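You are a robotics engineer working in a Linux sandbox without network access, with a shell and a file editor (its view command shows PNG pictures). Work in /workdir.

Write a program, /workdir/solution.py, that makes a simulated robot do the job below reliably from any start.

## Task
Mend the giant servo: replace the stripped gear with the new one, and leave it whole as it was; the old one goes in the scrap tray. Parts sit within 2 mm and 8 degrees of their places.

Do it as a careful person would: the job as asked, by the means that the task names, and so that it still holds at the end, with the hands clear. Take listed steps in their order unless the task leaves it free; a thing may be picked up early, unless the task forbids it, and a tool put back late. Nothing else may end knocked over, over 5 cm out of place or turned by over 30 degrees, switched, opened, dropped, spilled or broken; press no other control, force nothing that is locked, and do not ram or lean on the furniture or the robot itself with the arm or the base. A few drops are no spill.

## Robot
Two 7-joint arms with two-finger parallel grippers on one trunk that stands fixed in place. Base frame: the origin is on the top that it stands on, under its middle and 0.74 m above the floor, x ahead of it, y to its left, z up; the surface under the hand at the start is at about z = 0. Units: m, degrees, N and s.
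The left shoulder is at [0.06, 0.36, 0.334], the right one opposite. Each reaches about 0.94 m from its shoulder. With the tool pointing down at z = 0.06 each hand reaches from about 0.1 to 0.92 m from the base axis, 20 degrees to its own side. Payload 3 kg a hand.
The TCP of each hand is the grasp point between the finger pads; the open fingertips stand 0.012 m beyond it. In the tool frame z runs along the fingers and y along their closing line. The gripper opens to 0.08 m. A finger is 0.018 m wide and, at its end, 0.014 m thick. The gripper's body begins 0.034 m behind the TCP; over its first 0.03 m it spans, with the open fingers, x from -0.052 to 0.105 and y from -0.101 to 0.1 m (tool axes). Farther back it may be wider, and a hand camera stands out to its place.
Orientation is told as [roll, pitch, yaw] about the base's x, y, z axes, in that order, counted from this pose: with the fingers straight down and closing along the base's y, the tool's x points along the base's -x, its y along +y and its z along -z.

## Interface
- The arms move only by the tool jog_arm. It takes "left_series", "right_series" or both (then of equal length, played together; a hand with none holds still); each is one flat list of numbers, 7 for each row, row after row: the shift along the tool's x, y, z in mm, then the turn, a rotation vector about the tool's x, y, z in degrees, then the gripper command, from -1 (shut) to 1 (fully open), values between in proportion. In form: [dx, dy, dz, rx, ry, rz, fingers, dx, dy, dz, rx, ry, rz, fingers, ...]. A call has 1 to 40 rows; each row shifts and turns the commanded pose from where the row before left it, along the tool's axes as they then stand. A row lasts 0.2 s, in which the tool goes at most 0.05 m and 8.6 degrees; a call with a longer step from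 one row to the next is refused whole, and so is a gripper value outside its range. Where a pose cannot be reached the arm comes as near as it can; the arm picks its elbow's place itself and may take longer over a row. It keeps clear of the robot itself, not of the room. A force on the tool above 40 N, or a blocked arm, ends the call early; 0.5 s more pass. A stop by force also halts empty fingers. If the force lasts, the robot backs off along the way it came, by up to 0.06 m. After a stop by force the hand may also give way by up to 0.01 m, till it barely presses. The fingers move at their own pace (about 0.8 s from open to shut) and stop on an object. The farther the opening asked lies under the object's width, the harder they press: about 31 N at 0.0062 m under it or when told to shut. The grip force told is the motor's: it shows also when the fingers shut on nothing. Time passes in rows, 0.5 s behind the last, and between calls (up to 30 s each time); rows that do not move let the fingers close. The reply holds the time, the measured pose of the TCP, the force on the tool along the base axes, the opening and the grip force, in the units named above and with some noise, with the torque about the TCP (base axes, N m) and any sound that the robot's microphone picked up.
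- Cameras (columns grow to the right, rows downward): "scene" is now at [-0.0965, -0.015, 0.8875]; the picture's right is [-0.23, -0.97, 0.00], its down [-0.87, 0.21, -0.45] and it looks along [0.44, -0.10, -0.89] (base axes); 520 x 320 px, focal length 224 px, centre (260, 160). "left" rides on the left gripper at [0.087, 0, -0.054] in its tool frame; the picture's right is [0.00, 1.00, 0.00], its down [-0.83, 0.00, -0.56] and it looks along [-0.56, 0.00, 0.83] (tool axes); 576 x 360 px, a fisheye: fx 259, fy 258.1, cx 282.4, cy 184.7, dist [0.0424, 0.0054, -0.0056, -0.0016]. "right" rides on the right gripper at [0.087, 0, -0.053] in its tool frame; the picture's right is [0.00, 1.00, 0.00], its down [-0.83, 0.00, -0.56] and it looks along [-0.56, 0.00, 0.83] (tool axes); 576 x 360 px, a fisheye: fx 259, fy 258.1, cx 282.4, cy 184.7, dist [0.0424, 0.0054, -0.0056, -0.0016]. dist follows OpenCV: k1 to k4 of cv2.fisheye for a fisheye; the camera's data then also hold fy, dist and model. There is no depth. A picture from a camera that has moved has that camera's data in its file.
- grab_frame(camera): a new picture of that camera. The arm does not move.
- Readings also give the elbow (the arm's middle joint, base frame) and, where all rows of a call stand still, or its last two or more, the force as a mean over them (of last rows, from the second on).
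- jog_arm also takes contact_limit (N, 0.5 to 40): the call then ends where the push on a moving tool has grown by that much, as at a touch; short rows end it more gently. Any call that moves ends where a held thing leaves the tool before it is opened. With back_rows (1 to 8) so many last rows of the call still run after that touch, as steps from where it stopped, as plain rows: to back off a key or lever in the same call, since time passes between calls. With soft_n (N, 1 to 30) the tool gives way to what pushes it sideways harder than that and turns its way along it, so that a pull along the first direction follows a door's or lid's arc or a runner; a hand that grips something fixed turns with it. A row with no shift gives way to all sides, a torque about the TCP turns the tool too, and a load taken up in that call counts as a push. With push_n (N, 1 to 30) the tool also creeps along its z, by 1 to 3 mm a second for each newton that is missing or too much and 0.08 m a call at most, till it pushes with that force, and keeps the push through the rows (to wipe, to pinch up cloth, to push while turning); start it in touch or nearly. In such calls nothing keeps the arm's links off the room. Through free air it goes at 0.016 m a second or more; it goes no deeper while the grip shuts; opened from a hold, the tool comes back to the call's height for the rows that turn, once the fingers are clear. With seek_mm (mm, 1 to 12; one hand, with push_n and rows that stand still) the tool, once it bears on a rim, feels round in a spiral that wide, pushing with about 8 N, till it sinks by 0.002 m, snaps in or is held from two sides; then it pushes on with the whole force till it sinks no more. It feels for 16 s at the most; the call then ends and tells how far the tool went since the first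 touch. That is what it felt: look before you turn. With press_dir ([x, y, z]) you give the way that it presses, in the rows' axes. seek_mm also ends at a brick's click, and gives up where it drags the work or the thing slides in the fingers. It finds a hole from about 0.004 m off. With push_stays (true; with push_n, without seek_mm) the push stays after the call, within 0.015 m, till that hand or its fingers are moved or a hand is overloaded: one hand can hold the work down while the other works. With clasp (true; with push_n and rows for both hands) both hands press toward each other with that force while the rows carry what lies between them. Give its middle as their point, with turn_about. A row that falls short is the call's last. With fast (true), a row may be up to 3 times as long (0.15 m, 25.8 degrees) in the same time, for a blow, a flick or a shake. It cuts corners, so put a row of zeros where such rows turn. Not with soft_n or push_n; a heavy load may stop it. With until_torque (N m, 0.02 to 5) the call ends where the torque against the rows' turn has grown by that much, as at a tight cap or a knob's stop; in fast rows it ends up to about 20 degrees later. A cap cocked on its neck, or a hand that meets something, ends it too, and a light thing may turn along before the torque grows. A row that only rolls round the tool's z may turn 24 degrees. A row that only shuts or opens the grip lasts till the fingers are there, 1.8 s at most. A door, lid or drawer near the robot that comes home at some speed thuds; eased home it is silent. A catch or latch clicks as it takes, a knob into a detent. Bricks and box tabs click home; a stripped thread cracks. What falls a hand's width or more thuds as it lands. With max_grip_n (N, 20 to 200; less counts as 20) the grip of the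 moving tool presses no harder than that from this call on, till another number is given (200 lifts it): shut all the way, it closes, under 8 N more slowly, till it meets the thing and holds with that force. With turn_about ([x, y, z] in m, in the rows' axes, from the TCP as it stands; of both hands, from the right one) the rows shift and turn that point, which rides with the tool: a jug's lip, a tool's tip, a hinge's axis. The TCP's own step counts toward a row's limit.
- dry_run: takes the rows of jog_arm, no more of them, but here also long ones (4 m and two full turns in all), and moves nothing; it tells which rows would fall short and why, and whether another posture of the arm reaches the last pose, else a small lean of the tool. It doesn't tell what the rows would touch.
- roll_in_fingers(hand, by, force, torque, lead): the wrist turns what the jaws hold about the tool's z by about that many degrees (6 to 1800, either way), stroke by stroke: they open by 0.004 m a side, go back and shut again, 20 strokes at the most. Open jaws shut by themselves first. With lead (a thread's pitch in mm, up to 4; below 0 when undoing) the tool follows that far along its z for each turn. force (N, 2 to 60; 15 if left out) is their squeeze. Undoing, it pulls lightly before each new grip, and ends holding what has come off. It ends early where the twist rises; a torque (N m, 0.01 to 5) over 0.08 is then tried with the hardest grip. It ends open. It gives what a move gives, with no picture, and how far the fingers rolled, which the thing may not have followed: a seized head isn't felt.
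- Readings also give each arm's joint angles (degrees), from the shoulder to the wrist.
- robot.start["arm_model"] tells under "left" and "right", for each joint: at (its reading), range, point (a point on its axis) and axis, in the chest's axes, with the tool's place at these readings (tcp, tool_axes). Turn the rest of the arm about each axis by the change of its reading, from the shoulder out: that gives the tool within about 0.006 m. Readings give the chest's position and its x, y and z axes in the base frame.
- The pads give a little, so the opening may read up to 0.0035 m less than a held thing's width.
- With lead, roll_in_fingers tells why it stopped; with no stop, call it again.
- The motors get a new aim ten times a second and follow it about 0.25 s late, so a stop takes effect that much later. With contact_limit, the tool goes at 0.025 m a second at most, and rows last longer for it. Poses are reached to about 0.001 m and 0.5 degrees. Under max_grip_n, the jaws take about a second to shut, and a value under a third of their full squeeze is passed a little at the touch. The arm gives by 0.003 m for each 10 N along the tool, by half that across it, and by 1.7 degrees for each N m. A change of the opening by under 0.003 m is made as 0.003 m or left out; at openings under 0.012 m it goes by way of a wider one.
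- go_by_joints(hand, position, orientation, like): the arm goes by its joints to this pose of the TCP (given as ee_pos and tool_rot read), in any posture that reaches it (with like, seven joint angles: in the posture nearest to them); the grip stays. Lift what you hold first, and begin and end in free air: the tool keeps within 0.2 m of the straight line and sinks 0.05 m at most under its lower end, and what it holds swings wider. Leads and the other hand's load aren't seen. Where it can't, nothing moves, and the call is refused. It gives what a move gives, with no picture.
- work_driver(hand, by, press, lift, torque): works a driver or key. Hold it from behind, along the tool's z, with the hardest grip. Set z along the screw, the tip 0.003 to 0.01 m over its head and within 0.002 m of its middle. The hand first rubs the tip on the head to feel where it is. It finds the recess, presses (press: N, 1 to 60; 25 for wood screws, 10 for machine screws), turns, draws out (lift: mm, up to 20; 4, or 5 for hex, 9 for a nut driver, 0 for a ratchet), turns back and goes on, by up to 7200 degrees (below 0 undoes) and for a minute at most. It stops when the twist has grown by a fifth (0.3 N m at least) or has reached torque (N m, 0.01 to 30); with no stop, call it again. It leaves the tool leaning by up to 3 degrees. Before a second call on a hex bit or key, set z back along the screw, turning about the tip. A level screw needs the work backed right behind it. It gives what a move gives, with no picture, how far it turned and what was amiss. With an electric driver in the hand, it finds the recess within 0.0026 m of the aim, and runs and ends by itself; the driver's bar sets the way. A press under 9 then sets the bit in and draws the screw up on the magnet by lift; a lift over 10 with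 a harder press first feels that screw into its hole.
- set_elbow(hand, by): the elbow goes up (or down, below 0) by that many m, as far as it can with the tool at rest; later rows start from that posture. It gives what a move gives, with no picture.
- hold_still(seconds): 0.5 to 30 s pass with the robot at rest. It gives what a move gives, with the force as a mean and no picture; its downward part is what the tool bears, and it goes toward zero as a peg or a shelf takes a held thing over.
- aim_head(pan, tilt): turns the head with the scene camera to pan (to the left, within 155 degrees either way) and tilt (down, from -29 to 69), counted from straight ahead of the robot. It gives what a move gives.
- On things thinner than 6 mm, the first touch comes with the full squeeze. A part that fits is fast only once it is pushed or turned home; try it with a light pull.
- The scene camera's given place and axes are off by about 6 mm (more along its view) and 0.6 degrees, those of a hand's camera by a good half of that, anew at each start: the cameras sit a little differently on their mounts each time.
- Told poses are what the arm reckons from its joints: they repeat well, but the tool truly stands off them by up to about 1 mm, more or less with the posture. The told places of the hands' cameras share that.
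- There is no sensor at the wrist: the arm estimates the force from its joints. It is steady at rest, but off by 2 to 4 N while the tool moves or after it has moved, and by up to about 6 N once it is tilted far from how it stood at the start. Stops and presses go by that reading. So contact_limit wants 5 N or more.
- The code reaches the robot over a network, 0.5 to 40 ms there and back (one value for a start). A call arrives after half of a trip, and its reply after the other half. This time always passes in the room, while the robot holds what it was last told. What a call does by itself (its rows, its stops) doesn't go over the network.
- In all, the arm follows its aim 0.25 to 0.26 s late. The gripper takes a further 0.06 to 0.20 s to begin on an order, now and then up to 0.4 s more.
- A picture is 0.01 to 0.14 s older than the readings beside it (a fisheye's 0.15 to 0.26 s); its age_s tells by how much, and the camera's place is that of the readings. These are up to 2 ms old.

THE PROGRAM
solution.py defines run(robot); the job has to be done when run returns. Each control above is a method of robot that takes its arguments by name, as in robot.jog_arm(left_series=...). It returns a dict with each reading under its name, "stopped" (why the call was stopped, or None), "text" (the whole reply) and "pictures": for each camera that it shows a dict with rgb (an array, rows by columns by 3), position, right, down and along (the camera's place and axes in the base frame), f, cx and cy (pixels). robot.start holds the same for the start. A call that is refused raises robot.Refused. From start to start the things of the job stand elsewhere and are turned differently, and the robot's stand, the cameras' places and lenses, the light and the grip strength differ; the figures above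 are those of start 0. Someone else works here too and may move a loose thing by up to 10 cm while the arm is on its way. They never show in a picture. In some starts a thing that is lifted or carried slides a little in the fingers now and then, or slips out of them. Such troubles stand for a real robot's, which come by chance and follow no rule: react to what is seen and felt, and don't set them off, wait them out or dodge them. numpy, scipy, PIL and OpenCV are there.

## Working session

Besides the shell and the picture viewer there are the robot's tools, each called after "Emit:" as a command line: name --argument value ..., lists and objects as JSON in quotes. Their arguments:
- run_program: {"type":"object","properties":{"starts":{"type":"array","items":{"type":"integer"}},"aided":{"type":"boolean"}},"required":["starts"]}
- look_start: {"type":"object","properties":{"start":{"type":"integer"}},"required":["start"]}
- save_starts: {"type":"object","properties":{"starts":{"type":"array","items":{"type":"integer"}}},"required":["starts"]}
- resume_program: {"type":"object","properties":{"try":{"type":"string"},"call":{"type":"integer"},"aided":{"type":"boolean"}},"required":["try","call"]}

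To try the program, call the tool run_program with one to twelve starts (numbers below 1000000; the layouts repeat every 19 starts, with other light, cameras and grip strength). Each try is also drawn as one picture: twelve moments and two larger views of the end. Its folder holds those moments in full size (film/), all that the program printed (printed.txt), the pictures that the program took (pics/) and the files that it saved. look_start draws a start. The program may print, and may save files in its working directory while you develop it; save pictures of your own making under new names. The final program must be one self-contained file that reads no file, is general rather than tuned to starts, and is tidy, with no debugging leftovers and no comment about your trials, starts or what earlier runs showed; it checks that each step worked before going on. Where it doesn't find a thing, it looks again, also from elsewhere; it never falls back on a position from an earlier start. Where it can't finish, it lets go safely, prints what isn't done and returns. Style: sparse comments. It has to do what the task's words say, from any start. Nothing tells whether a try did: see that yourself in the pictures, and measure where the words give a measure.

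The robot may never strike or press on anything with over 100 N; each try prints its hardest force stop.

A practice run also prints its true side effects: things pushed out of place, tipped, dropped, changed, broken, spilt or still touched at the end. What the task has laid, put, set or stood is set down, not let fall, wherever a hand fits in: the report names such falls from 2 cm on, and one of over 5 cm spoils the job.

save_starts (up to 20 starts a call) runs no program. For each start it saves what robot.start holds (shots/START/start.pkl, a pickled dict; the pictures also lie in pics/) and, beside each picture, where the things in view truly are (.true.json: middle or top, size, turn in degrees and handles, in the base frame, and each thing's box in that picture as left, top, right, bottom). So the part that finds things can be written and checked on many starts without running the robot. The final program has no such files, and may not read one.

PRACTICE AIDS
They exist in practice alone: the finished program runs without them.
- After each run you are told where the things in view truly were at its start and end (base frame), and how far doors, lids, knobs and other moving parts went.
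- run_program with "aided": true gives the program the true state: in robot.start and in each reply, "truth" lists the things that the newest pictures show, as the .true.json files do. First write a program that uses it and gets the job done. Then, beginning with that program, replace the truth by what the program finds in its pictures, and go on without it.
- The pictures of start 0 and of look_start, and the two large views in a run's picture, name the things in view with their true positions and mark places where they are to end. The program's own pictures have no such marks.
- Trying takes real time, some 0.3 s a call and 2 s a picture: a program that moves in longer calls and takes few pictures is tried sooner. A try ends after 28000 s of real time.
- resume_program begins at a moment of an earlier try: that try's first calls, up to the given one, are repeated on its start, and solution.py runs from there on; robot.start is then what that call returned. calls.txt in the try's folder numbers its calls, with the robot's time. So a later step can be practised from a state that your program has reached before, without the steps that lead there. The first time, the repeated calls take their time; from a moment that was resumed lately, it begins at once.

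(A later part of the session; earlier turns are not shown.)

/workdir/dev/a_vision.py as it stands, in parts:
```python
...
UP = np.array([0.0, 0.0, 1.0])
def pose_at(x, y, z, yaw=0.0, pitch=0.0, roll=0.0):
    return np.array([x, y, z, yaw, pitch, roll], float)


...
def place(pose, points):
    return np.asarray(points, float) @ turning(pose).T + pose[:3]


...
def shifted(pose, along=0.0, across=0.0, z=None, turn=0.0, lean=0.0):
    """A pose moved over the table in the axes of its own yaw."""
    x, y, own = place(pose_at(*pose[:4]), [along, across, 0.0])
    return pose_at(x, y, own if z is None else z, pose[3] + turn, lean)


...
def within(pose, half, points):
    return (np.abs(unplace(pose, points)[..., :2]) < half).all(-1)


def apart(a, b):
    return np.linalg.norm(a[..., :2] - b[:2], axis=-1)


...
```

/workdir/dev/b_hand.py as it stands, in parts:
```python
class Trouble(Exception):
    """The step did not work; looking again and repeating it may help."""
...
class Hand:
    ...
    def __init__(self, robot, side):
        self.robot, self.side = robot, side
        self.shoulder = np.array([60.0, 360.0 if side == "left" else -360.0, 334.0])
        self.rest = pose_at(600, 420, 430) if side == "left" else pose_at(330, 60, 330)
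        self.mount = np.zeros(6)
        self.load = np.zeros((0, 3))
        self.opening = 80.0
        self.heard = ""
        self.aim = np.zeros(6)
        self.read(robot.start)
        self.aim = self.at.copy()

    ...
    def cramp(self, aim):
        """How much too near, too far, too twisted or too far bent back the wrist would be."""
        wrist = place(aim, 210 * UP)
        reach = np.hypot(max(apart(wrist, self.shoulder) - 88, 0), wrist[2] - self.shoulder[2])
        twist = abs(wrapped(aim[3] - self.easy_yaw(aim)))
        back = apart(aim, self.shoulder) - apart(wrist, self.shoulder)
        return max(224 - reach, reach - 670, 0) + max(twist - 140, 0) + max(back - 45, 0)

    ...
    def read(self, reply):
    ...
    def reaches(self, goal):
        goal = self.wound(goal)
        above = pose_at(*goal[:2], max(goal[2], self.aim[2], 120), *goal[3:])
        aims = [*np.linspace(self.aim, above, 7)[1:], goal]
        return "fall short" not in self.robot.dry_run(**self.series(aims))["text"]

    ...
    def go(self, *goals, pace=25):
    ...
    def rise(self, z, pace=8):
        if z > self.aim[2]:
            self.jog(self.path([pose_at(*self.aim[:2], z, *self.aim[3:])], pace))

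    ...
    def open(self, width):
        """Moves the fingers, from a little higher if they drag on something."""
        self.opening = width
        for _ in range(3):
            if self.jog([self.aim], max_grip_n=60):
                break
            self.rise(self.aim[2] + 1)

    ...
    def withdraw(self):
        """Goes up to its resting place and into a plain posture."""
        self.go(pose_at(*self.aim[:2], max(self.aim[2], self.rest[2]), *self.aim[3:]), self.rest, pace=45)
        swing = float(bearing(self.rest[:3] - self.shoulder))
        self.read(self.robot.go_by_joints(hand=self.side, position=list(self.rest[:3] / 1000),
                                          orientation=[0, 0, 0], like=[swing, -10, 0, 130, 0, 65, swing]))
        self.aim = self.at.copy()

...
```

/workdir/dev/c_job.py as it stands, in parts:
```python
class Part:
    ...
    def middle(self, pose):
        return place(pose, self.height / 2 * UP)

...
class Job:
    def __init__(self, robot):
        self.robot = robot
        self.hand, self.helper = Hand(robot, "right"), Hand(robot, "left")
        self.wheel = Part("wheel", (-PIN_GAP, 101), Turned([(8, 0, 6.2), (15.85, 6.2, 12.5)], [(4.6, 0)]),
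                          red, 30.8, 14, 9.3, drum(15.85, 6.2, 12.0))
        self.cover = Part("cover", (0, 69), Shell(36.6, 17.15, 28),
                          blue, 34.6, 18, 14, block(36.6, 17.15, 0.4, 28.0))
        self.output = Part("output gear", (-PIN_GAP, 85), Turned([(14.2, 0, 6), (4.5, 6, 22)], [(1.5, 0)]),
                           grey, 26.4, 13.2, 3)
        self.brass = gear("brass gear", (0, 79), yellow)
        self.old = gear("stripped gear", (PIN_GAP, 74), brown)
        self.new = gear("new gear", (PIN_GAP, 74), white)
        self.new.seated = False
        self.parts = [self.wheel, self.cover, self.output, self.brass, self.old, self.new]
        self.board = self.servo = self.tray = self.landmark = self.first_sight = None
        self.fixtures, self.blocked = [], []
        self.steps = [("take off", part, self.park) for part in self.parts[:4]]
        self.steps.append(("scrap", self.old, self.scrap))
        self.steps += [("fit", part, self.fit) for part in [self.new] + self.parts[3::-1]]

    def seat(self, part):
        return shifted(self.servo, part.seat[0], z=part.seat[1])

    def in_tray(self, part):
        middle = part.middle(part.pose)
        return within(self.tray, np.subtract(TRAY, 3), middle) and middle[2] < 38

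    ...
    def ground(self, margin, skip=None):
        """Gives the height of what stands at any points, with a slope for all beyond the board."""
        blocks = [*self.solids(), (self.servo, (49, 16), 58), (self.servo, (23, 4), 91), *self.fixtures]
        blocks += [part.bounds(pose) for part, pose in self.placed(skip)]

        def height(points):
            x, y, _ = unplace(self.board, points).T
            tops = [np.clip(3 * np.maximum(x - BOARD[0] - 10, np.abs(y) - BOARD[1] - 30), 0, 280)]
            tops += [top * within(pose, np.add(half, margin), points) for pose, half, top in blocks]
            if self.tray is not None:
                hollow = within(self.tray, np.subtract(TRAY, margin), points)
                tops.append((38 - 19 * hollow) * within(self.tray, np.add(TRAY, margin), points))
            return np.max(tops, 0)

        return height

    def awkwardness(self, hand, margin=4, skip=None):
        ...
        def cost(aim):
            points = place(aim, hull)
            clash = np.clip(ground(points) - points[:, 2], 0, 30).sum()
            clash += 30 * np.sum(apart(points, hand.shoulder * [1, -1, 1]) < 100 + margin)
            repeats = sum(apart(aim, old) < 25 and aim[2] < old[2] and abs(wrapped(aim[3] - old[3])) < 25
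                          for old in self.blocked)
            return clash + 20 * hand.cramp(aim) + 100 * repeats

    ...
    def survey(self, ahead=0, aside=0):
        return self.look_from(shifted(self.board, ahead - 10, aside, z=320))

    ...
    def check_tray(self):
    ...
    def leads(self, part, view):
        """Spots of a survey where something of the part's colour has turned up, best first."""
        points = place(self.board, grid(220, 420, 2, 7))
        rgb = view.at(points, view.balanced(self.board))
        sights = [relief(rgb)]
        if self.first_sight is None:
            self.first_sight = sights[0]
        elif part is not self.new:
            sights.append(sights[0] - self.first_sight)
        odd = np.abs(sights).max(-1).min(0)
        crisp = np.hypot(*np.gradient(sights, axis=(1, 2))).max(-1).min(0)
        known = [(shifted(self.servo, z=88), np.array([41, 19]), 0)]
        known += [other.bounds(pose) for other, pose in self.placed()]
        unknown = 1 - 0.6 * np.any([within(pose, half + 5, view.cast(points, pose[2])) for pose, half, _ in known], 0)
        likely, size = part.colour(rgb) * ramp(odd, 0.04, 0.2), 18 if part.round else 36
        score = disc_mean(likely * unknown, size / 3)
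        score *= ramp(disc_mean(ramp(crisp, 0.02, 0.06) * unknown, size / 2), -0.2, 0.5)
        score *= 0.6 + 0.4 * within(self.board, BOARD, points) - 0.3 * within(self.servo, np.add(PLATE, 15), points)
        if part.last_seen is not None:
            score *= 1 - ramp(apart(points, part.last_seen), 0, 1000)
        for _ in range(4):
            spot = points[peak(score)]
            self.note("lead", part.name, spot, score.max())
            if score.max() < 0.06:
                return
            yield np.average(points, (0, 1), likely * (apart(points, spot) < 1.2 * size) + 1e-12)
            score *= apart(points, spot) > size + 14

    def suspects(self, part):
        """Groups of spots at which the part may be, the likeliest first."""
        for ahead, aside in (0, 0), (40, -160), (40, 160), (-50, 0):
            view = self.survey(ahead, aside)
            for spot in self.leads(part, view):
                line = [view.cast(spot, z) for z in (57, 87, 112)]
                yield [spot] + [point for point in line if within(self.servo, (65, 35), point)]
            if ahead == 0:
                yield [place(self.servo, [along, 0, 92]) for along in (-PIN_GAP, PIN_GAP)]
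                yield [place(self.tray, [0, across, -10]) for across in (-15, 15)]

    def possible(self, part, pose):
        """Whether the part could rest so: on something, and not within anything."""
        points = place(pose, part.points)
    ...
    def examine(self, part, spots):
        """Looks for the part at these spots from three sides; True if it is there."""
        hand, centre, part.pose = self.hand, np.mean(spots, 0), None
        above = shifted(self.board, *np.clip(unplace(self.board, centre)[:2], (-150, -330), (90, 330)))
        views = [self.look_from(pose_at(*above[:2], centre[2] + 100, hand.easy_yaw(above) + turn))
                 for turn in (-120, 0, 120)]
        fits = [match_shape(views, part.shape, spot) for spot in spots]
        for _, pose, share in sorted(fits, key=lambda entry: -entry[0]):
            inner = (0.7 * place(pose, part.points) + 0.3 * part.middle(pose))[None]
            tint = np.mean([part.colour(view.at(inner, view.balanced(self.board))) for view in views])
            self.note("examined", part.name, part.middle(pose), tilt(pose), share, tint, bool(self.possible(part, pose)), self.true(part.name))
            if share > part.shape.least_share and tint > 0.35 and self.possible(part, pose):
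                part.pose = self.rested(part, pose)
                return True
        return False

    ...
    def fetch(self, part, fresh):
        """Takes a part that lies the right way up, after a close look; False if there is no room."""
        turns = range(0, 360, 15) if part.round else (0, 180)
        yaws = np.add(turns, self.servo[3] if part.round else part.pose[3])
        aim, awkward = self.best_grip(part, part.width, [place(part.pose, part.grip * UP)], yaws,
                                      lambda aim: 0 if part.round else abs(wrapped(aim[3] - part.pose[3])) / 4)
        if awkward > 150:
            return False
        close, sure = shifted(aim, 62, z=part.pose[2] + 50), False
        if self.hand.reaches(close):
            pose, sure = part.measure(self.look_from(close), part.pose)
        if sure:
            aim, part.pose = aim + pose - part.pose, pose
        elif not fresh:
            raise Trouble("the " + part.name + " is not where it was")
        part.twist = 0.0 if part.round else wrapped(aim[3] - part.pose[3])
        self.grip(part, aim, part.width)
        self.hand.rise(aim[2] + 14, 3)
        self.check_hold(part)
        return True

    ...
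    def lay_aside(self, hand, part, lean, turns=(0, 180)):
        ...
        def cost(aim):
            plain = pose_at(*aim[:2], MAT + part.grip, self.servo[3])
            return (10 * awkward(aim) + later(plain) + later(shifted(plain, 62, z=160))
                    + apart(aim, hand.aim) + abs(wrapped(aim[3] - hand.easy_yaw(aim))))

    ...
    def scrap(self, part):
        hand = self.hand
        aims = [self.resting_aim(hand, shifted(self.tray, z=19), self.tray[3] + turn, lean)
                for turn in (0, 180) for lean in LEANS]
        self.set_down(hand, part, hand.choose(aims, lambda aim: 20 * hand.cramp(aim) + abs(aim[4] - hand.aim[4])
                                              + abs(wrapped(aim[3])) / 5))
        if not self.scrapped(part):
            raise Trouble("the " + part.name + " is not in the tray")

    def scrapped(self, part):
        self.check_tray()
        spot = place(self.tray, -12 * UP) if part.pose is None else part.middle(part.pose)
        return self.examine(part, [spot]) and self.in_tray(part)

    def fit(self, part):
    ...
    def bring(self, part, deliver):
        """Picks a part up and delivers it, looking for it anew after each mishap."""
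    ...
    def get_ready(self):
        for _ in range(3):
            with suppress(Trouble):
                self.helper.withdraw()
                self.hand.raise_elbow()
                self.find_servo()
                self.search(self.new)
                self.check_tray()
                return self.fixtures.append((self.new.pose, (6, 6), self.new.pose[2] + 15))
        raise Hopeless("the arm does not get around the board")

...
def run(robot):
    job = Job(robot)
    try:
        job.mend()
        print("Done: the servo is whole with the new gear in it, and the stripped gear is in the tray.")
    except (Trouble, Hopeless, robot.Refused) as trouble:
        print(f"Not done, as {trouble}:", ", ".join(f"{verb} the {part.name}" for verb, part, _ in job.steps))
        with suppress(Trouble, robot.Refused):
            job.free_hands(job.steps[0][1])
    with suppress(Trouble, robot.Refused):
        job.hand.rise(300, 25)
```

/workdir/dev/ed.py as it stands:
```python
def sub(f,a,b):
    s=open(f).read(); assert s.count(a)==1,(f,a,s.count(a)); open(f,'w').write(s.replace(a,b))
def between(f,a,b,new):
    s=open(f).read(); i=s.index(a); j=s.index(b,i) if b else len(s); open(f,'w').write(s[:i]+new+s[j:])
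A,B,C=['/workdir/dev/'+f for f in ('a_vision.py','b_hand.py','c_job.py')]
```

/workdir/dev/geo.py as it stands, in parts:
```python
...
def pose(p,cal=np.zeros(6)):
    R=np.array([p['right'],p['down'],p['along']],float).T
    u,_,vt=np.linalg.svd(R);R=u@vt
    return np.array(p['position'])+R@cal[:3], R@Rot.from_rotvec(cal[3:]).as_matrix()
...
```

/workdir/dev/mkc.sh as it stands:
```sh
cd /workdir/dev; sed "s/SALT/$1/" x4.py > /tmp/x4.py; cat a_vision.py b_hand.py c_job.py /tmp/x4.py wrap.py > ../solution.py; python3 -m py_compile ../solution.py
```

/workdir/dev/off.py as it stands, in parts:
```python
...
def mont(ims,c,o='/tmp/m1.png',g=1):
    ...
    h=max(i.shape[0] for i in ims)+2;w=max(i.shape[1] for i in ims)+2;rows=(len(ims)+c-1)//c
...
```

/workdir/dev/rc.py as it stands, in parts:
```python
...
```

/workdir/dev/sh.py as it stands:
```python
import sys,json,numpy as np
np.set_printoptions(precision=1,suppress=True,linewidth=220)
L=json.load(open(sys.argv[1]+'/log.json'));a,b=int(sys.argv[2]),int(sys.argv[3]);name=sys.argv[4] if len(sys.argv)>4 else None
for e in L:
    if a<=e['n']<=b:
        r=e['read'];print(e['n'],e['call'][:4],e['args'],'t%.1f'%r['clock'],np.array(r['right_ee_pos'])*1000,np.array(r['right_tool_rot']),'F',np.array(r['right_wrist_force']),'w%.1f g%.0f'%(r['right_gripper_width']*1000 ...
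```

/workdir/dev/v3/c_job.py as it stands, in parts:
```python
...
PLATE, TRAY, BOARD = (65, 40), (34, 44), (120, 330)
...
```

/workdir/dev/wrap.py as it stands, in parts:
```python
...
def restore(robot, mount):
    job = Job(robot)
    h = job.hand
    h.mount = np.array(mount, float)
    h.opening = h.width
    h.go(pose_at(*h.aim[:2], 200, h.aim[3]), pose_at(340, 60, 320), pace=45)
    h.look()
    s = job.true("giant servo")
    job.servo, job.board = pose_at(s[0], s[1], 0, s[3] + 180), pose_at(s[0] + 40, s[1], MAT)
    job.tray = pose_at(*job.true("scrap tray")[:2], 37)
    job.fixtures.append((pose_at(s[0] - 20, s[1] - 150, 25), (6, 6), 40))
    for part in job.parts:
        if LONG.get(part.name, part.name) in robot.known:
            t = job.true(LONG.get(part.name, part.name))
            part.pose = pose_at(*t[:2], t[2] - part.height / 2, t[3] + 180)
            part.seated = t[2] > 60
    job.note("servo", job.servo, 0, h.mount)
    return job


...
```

```bash
cd /workdir; for s in 25 27 28 29; do python3 dev/rc.py runs/032_start$s | grep -v "^   D \|chaos" | cut -c1-130 | head -44; done; grep -h "leant\|leaflet \[" runs/032_start29/dev.txt | cut -c1-150 | head
```

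```text
== runs/032_start25
   CHAOS 65 [315.8 -48.6 116. 90.2 -0.1 0. ]
   [79] examined output gear [317.72 -48.36 26.74] 0.665 0.747 1.0 True [317. -47. 26. -90. 0.]
   CHAOS 170 [277.9 154.5 116.4 90.3 0. 0. ]
   [186] examined brass gear [244.31 236.82 20.78] 177.723 1.077 0.965 True [244. 238. 20. -87. 180.]
   [227] examined brass gear [347.99 271.4 20.42] 1.365 0.883 0.9 True [348. 272. 20. 148. 0.]
   CHAOS 242 [293. 148.7 117.2 90.4 0. 0.1]
   [256] examined brass gear [361.85 136.72 20.49] 178.628 1.029 0.963 True [361. 138. 20. 145. 180.]
   [303] examined brass gear [345.77 269.93 20.64] 0.76 0.854 0.932 True [346. 271. 20. 96. 0.]
   [317] SLIP brass gear the fingers did not get the brass gear [345.4 270.1 28.8 90.4 -0.1 -0.1]
   [331] examined brass gear [262.57 235.57 20.36] 1.241 0.879 0.902 True [262. 236. 20. 95. 0.]
   X[334] t=535.7 ['stopped in row 19 (left hand): the arm was blocked (arm near the other arm)']
   [334] SLIP brass gear stopped in row 19 (left hand): the arm was blocked (arm near the other arm) [286.9 276. 75.6 96.4 0. 0.1]
   X[336] t=538.9 ['stopped in row 7 (left hand): the arm was blocked (arm near the other arm)']
   [348] examined brass gear [262.48 235.46 20.45] 1.385 0.868 0.926 True [262. 236. 20. 95. 0.]
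   END t=677 calls=433 {'ne
== runs/032_start27
   CHAOS 101 [287.4 268.1 97. 90.7 0. -0.1]
   [118] examined brass gear [288.1 268.48 20.66] 1.131 0.776 0.782 True [287. 270. 20. -90. 0.]
   CHAOS 133 [287.6 267.5 39.3 90.9 0.2 -0.1]
   [150] examined brass gear [288.07 267.74 20.56] 3.634 0.729 0.739 True [287. 269. 20. -90. 0.]
   [192] examined stripped gear [ 354.77 -144.56 24.5 ] 2.866 0.803 0.926 True [ 355. -143. 24. 180. 0.]
   CHAOS 262 [289. 126.6 147.3 90.5 0. 0. ]
   [276] examined cover [370.7 97.26 28.77] 177.394 0.819 0.932 True [ 370. 99. 29. -117. 180.]
   [279] tip [371.0 97.0 30.3 153.4 10. 0. ] 10.0 14.8
   [304] examined cover [347.43 198.07 28.89] 177.031 0.837 0.929 True [347. 199. 29. -90. 180.]
   [345] examined cover [348.63 224.28 28.65] 0.678 1.106 0.974 True [347. 226. 29. 90. 0.]
   [405] examined stripped gear [ 354.95 -144.46 24.4 ] 5.119 0.795 0.924 True [ 355. -143. 24. 180. 0.]
   END t=652 calls=406 {'ne
== runs/032_start28
   CHAOS 63 [274.8 109. 147.1 89.8 0. 0. ]
   [77] examined cover [276.18 108.3 83.82] 1.73 0.8 0.938 True [275. 110. 84. -90. 0.]
   [109] SLIP output gear stopped in row 8 (right hand): the held thing left the tool [320.1 -43.7 115.7 89.8 -0.1 0.1]
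   [121] examined output gear [295.31 -34.43 24.65] 119.225 0.476 1.0 True [295. -34. 24. -24. 120.]
   [122] tip [301.7 -30.7 35.2 29.6 -10. 0. ] 109.2 157.4
   CHAOS 132 [352. -32.3 88.7 90.4 59.9 0.5]
   [146] examined output gear [356.65 -29.35 26.12] 3.0 0.627 1.0 True [356. -28. 26. -30. 0.]
   CHAOS 278 [331. -11.8 115. 89.8 0. 0. ]
   [292] examined output gear [311.12 -45.92 24.14] 117.914 0.603 0.974 True [311. -45. 24. -24. 120.]
   [293] tip [315.0 -39.6 35.3 58. -10. 0. ] 107.9 152.3
   [317] examined output gear [353.73 -30.61 25.81] 1.812 0.682 1.0 True [353. -29. 26. -20. 0.]
   [392] examined stripped gear [ 358.49 -143.24 22.82] 5.053 0.708 0.95 True [ 357. -143. 24. -180. 0.]
   X[393] t=579.2 ['the right forearm leant on something, up to 58 N', 'stopped in row 7 (right hand): the arm was blocked (forear
   END t=579 calls=393 {'ne
== runs/032_start29
   CHAOS 131 [ 352.4 -141.3 91.8 0.1 -0.1 0. ]
   CHAOS 157 [273.3 129.5 116.5 90.3 0.1 0. ]
   [175] examined new gear [478.23 211.98 7.69] 72.317 0.504 0.222 True [275. 129. 79. -90. 0.]
   [183] examined new gear [491.77 392.58 4.93] 83.495 0.344 0.234 True [275. 129. 79. -90. 0.]
   [192] examined new gear [466.49 352.87 4.99] 127.421 0.542 0.606 True [275. 129. 79. -90. 0.]
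   [193] tip [464.3 351.8 23.0 25.6 -20. 0. ] 107.4 6385.2
   [199] SLIP new gear something is in the way of the fingers [465.4 352.9 60.4 25.7 -20.2 -0.2]
   [213] examined new gear [495.45 391.16 4.83] 83.253 0.337 0.232 True [275. 129. 79. -90. 0.]
   [221] examined new gear [460.26 354.96 11.2 ] 77.1 0.51 0.4 True [275. 129. 79. -90. 0.]
   [222] tip [453.4 353.9 24.6 8.4 -20. 0. ] -97.1 3790.2
   [230] SLIP new gear the fingers did not get the new gear [453.6 354.3 24.9 8.6 -20. 0. ]
   [244] examined new gear [487.17 377.86 13.39] 81.092 0.367 0.3 True [275. 129. 79. -90. 0.]
   [252] examined new gear [459.14 354.9 11.75] 120.218 0.473 0.461 True [275. 129. 79. -90. 0.]
   [253] tip [456.9 354.5 23.7 9.1 -20. 0. ] 100.2 4582.3
   [262] SLIP new gear the fingers did not get the new gear [456.2 354.3 25.9 9.2 -20.1 -0.3]
   [276] examined new gear [487.63 378.42 10.75] 83.133 0.338 0.307 True [275. 129. 79. -90. 0.]
   [285] examined new gear [460.96 352.37 13.73] 78.183 0.492 0.402 True [275. 129. 79. -90. 0.]
   [286] tip [454.1 351.3 24.7 8.3 -20. 0. ] -98.1 4093.8
   [293] SLIP new gear the fingers did not get the new gear [454.8 351.4 24.8 8.1 -19.9 -0.3]
   [307] examined new gear [496.81 374.47 11.17] 107.524 0.361 0.399 True [275. 129. 79. -90. 0.]
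   [317] examined new gear [461.51 355.05 11.83] 77.705 0.526 0.364 True [275. 129. 79. -90. 0.]
   [318] tip [454.7 354.1 24.7 7.7 -20. 0. ] -97.7 4350.1
   [328] SLIP new gear the fingers did not get the new gear [455.2 354.2 25.2 7.3 -20.1 0. ]
   [342] examined new gear [497.05 391.31 4.02] 82.355 0.339 0.236 True [275. 129. 79. -90. 0.]
   [351] examined new gear [457.6 354.29 3.99] 116.526 0.522 0.044 True [275. 129. 79. -90. 0.]
   [358] examined new gear [512.92 317.24 8.34] 67.667 0.369 0.167 True [275. 129. 79. -90. 0.]
   [365] examined new gear [534.59 387.95 43.67] 77.298 0.331 0.363 True [275. 129. 79. -90. 0.]
   [371] examined new gear [273.67 129.04 79.03] 1.569 0.84 0.893 True [275. 129. 79. -90. 0.]
   CHAOS 405 [298. 20.5 116.6 89.5 0. 0. ]
   [419] examined brass gear [294.1 20.91 27.54] 42.791 0.789 0.912 True [295. 21. 28. -83. 40.]
   [420] tip [292.2 14.0 35.7 75.0 10. 0. ] -32.7 183.5
   [427] SLIP brass gear the fingers did not get the brass gear [292.2 13.9 36. 74.7 10. -0.2]
   [439] examined brass gear [294.09 20.9 27.28] 42.108 0.773 0.887 True [295. 21. 27. -84. 39.]
   [443] SLIP wheel the wheel is not where it was [316.4 56.9 97.8 59.8 -0.2 -0.2]
   [455] examined wheel [288.82 6.19 24.74] 41.084 0.676 0.813 True [290. 6. 25. -87. 39.]
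   [456] tip [289.2 7.7 34.0 76.1 10. 0. ] -31.0 92.3
   [479] examined wheel [314.72 -48.97 21.76] 2.388 1.068 1.0 True [316. -49. 22. -75. 0.]
   [505] examined brass gear [292.03 16.46 20.34] 0.786 0.839 0.938 True [293. 16. 20. -90. 0.]
   [553] SLIP cover the cover is not where it was [347.2 83.8 85.2 90.1 0. 0.1]
   [565] examined cover [408.93 58.44 28.65] 0.91 1.278 0.972 True [409. 58. 29. -99. 0.]
   [568] tip [408.9 58.4 29. -8.9 0. 0. ] 0.0 0.0
   [579] SLIP cover something is in the way of the cover [347.3 201.6 50.3 180.4 0. -0.1]
   [600] examined cover [346.93 212.12 28.21] 0.588 1.266 0.964 True [348. 212. 29. 0. 0.]
      T[0] giant servo leaflet [580, 191, 133, -82.0, 0] 
      T[199] giant servo leaflet [581, 191, 133, -82.0, 0] 
      T[200] giant servo leaflet [583, 189, 133, -82.0, 0] 
```

```bash
cd /workdir; cat dev/el.py; python3 dev/el.py runs/032_start28 380 394 | cut -c1-200; grep -h "X\[393" runs/032_start28/dev.txt; python3 dev/el.py runs/032_start25 330 340 | cut -c1-200; python3 dev/sh.py runs/032_start29 570 586 "gear cover" | cut -c1-170; grep -h "^END" runs/032_start29/dev.txt | cut -c1-500
```

```text
import sys,json,numpy as np
np.set_printoptions(precision=0,suppress=True,linewidth=220)
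L=json.load(open(sys.argv[1]+'/log.json'));a,b=int(sys.argv[2]),int(sys.argv[3])
for e in L:
    if a<=e['n']<=b and e['call'] in('jog_arm','go_by_joints','set_elbow'):
        r=e['read'];print(e['n'],e['call'][:4],np.array(r['right_ee_pos'])*1000,np.array(r['right_tool_rot']),'q',np.array(r['right_joint angles']),'elbow',np.array(r['right_elbow'])*1000)
380 jog_ [275.  91. 114.] [ 0. -0. 90.] q [ 81.  15. -16. 138.   9.  28. -32.] elbow [ 106. -208.  620.]
381 jog_ [275.  91. 114.] [ 0. -0. 90.] q [ 81.  15. -16. 138.   9.  28. -32.] elbow [ 106. -208.  620.]
382 jog_ [275.  90. 134.] [ 0. -0. 90.] q [ 82.  12. -16. 138.   7.  31. -30.] elbow [ 104. -224.  627.]
383 jog_ [276. 140. 145.] [ 0. -0. 90.] q [ 82.  16. -15. 129.   7.  36. -28.] elbow [ 105. -200.  615.]
385 jog_ [ 406. -142.  150.] [0. 0. 0.] q [ 64.  -4. -33. 154.  -4.  29.  35.] elbow [ 122. -336.  654.]
387 jog_ [ 360. -142.  124.] [  0.   0. -39.] q [ 62.  -4. -27. 162.  -5.  22.  78.] elbow [ 116. -335.  655.]
389 jog_ [ 360. -143.  124.] [ 0. -0. 81.] q [ 74.  -5. -40. 162.  -9.  22. -39.] elbow [ 121. -342.  654.]
391 jog_ [ 359. -143.  124.] [  -0.   -0. -159.] q [  93.   -8.  -61.  161.  -17.   23. -153.] elbow [ 133. -360.  652.]
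393 jog_ [ 359. -143.  230.] [   0.    0. -159.] q [  75.  -29.  -42.  158.  -26.   48. -146.] elbow [  88. -470.  640.]
      X[393] t=579.2 ['the right forearm leant on something, up to 58 N', 'stopped in row 7 (right hand): the arm was blocked (forearm on something outside); the commanded pose is now the measured one']
330 set_ [262. 233. 122.] [   0.    0. -124.] q [  63.   30.    8.  110.   -7.   40. -161.] elbow [ 151. -151.  568.]
334 jog_ [287. 276.  76.] [ 0.  0. 96.] q [ 85.  43. -17.  96.  17.  43. -36.] elbow [106. -89. 510.]
335 jog_ [287. 276.  76.] [ 0.  0. 96.] q [ 85.  43. -17.  96.  17.  43. -36.] elbow [106. -89. 510.]
336 jog_ [287. 277. 118.] [ 0.  0. 96.] q [ 74.  37.  -4.  97.   4.  46. -28.] elbow [ 136. -115.  536.]
337 jog_ [275. 138. 145.] [ 0.  0. 90.] q [ 72.  16.  -6. 129.   3.  36. -26.] elbow [ 118. -206.  616.]
339 jog_ [302. 107. 320.] [0. 0. 0.] q [ 72.  -3. -10. 124.  -0.  59.  63.] elbow [  93. -302.  654.]
570 jog_ {'contact_limit': 10} t1014.2 [408.9  58.7  29.3] [-0.1 -0.2 -8.9] F [-0.5  1.2  2.5] w79.9 g0 [409, 58, 29, -99.0, 0] 
571 jog_ {} t1015.0 [408.9  58.7  29.4] [-0.1 -0.2 -8.9] F [-0.5  1.2  2.5] w79.9 g0 [409, 58, 29, -99.0, 0] 
572 jog_ {} t1015.7 [409.3  57.9  28.5] [-0.1 -0.2 -8.9] F [-0.2  2.   3.7] w79.9 g0 [409, 58, 29, -99.0, 0] 
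573 jog_ {} t1016.4 [409.1  58.9  29.5] [-0.1 -0.2 -8.9] F [0.  3.  3.3] w79.9 g0 [409, 58, 29, -99.0, 0] 
574 jog_ {'max_grip_n': 60} t1017.9 [409.1  58.9  29.5] [-0.1 -0.2 -8.9] F [0.5 2.5 3.7] w73.4 g38 [410, 59, 29, -99.0, 0] ['gripped']
575 jog_ {} t1019.6 [408.8  58.6  43.3] [-0.1 -0.2 -8.9] F [0.6 0.8 0.1] w73.4 g38 [409, 59, 42, -99.0, 0] 
576 dry_ {} t1019.6 [408.8  58.6  43.3] [-0.1 -0.2 -8.9] F [0.6 0.8 0.1] w73.4 g38 [409, 59, 42, -99.0, 0] 
577 jog_ {} t1027.9 [346.9 202.   51.3] [  -0.1    0.  -179.6] F [2.8 0.5 2.2] w73.2 g36 [348, 202, 29, 90.0, 0] 
578 set_ {'hand': 'right', 'by': 0.2} t1029.2 [347.5 201.9  51.8] [  -0.1    0.1 -179.6] F [ 0.2 -0.6  0.5] w73.2 g37 [348, 202, 30, 90.0, 0] 
579 jog_ {'contact_limit': 7} t1030.4 [347.3 201.6  50.3] [  -0.1    0.  -179.6] F [1.5 0.8 2.4] w73.2 g37 [348, 202, 29, 90.0, 0] ['down', 'SLIP']
580 jog_ {} t1032.3 [346.9 202.   66.5] [  -0.1    0.  -179.6] F [ 1.9  1.9 -1.2] w73.2 g36 [348, 202, 45, 90.0, 0] 
581 dry_ {} t1032.3 [346.9 202.   66.5] [  -0.1    0.  -179.6] F [ 1.9  1.9 -1.2] w73.2 g36 [348, 202, 45, 90.0, 0] 
582 jog_ {} t1037.2 [347.3 211.9  51.4] [ 0.   0.1 90.5] F [-1.2  1.7  2.9] w73.2 g37 [348, 212, 30, 1.0, 0] 
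583 jog_ {'contact_limit': 7} t1038.5 [347.4 212.2  50.1] [ 0.   0.1 90.5] F [-1.2  1.7  2.1] w73.2 g36 [348, 212, 29, 1.0, 0] ['down']
584 jog_ {'max_grip_n': 60} t1039.5 [347.4 212.1  50. ] [ 0.   0.1 90.5] F [-0.9  2.   1.5] w79.9 g0 [348, 212, 29, 0.0, 0] 
585 jog_ {} t1041.0 [347.1 212.3  81.8] [ 0.   0.1 90.5] F [-1.   2.8 -0.3] w79.9 g0 [348, 212, 29, 0.0, 0] 
586 jog_ {'max_grip_n': 60} t1042.3 [347.1 212.4  81.8] [ 0.   0.1 90.1] F [-0.8  3.1 -0.5] w0.0 g28 [348, 212, 29, 0.0, 0] 
END t=1189 calls=666 {'new gear': [275, 130, 79, -90.0, 0], 'gear cover': [275, 110, 83, -90.0, 0], 'servo wheel': [275, 92, 107, -75.0, 0], 'giant servo leaflet': [583, 189, 133, -82.0, 0], 'giant servo': [275, 110, 54, -90.0, 0], 'scrap tray': [355, -140, 26, -90.0, 0], 'output gear': [275, 91, 96, -90.0, 0], 'brass gear': [275, 110, 84, -69.0, 0], 'stripped gear': [352, -140, 24, -180.0, 0]}
```

```bash
cd /workdir; ls runs/032_start25/film; grep -n "X\[\|  D " runs/032_start25/dev.txt | cut -c1-260 | head; python3 - <<'E'
exec(open('/workdir/dev/off.py').read())
fs=sorted(glob.glob('runs/032_start25/film/*.png'))
ims=[cv2.imread(f)[:,:,::-1] for f in fs[8:12]]
mont(ims,2)
E
```

```text
00_0s.png
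01_24s.png
02_67s.png
03_90s.png
04_115s.png
05_163s.png
06_203s.png
07_283s.png
08_354s.png
09_445s.png
10_614s.png
11_677s.png
17:      X[36] t=60.9 ['heard: pop']
27:      X[49] t=79.8 ['heard: pop']
150:      X[334] t=535.7 ['stopped in row 19 (left hand): the arm was blocked (arm near the other arm); the commanded pose is now the measured one']
153:      X[336] t=538.9 ['stopped in row 7 (left hand): the arm was blocked (arm near the other arm); the commanded pose is now the measured one']
185:      X[398] t=628.5 ['heard: snap']
202:      X[420] t=654.9 ['heard: snap']
```

View /tmp/m1.png

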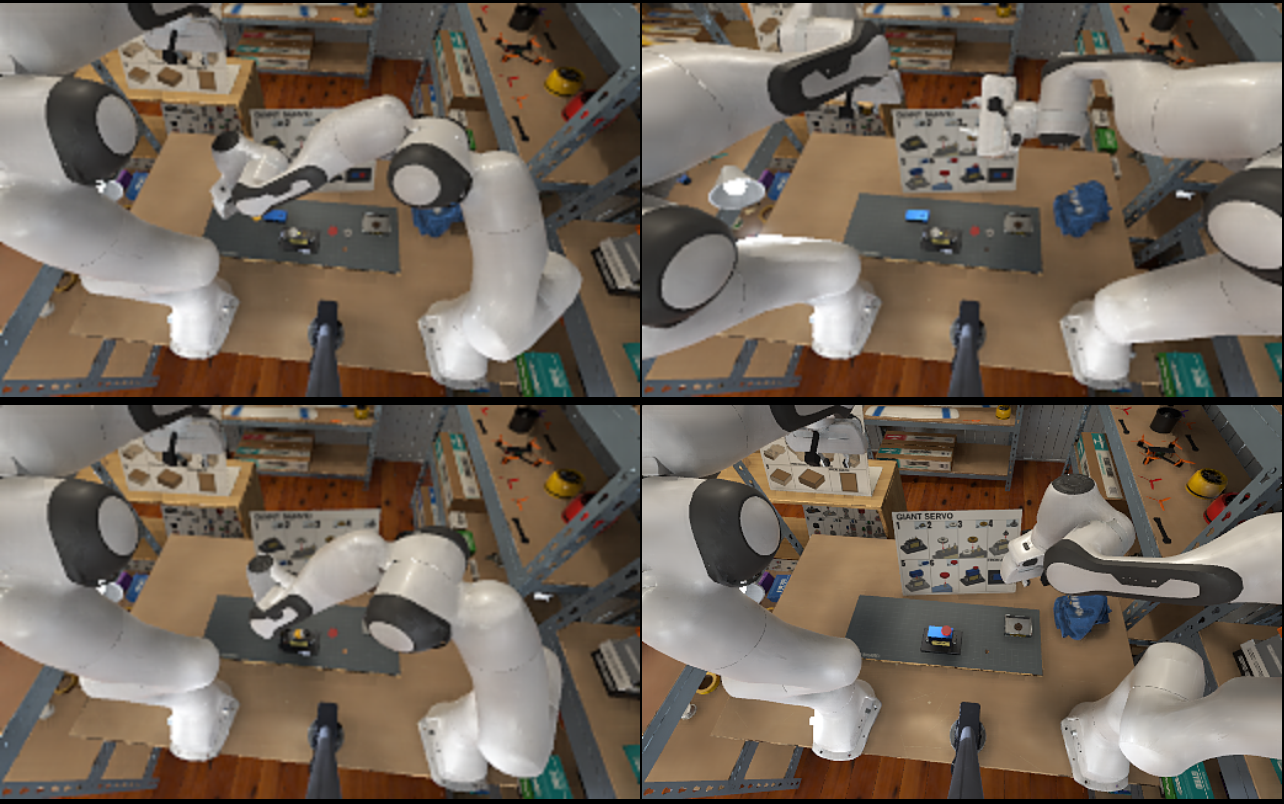

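```bash
cd /workdir/dev; python3 - <<'E'
from ed import *
sub(B,'''        self.rest = pose_at(600, 420, 430) if side == "left" else pose_at(330, 60, 330)
''','''        self.other_shoulder = self.shoulder * [1, -1, 1]
        self.rest = pose_at(600, 420, 430) if side == "left" else pose_at(330, 60, 330)
''')
sub(B,'''        return max(224 - reach, reach - 670, 0) + max(twist - 140, 0) + max(back - 45, 0)''','''        crowd = (250 - apart(wrist, self.other_shoulder)) / 10
        return np.maximum([224 - reach, reach - 670, twist - 140, back - 45, crowd], 0).sum()''')
sub(B,'''"""How much too near, too far, too twisted or too far bent back the wrist would be."""''','''"""How much too near, far, twisted, bent back or close to the other arm the wrist would be."""''')
sub(B,'''        """Goes up to its resting place and into a plain posture."""
        self.go(pose_at(*self.aim[:2], max(self.aim[2], self.rest[2]), *self.aim[3:]), self.rest, pace=45)
''','''        """Goes to its resting place and into a plain posture; the right elbow has no room for a straight rise."""
        high = max(self.aim[2], self.rest[2] if self.side == "left" else 150)
        self.go(pose_at(*self.aim[:2], high, *self.aim[3:]), self.rest, pace=45)
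''')
sub(C,'apart(points, hand.shoulder * [1, -1, 1])','apart(points, hand.other_shoulder)')
sub(C,'''        elif part is not self.new:
            sights.append''','''        elif self.pin is not None:
            sights.append''')
sub(C,'''self.board = self.servo = self.tray = self.landmark = self.first_sight = None
        self.fixtures, self.blocked = [], []''','''self.board = self.servo = self.tray = self.pin = self.landmark = self.first_sight = None
        self.blocked = []''')
sub(C,''', (self.servo, (23, 4), 91), *self.fixtures]
''',''', (self.servo, (23, 4), 91)]
        blocks += [] if self.pin is None else [(self.pin, (6, 6), self.pin[2] + 15)]
''')
sub(C,'''                yield [place(self.tray, [0, across, -10]) for across in (-15, 15)]
''','''                yield [place(self.tray, [0, across, -10]) for across in (-15, 15)]
                if self.pin is not None:
                    yield [place(self.pin, 5 * UP)]
''')
sub(C,'''            if share > part.shape.least_share and''','''            doubtful = not within(self.board, BOARD, pose[:3]) or any(apart(old, pose) < 25 for old in self.blocked)
            if share > part.shape.least_share + 0.11 * doubtful and''')
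sub(C,'        if self.hand.reaches(close):','        if not (fresh and self.hand.cramp(close)) and self.hand.reaches(close):')
sub(C,'later(plain) + later(shifted(plain, 62, z=160))','later(plain) + 5 * later(shifted(plain, 62, z=160))')
sub(C,'''        if not self.scrapped(part):
            raise Trouble("the " + part.name + " is not in the tray")

    def scrapped(self, part):
        self.check_tray()
        spot = place(self.tray, -12 * UP) if part.pose is None else part.middle(part.pose)
        return self.examine(part, [spot]) and self.in_tray(part)
''','''        self.check_tray()
        if not (self.examine(part, [place(self.tray, -12 * UP)]) and self.in_tray(part)):
            raise Trouble("the " + part.name + " is not in the tray")
''')
sub(C,'''                return self.fixtures.append((self.new.pose, (6, 6), self.new.pose[2] + 15))
''','''                self.pin = self.new.pose
                return
''')
sub(C,'''        self.steps.append(("scrap", self.old, self.scrap))
        if not self.scrapped(self.old):
            self.bring(self.old, self.scrap)
''','''        self.steps.append(("scrap", self.old, self.scrap))
        self.old.pose = None
        spot = next(self.leads(self.old, self.survey()), None)
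        if spot is None or not within(self.tray, TRAY, spot):
            self.bring(self.old, self.scrap)
''')
sub(C,'        job.hand.rise(300, 25)','        job.hand.withdraw()')
sub('/workdir/dev/wrap.py','job.fixtures.append((pose_at(s[0] - 20, s[1] - 150, 25), (6, 6), 40))','job.pin = pose_at(s[0] - 20, s[1] - 150, 25)')
E
grep -n fixtures c_job.py; sh mkc.sh 3
```

```text
(no output)
```

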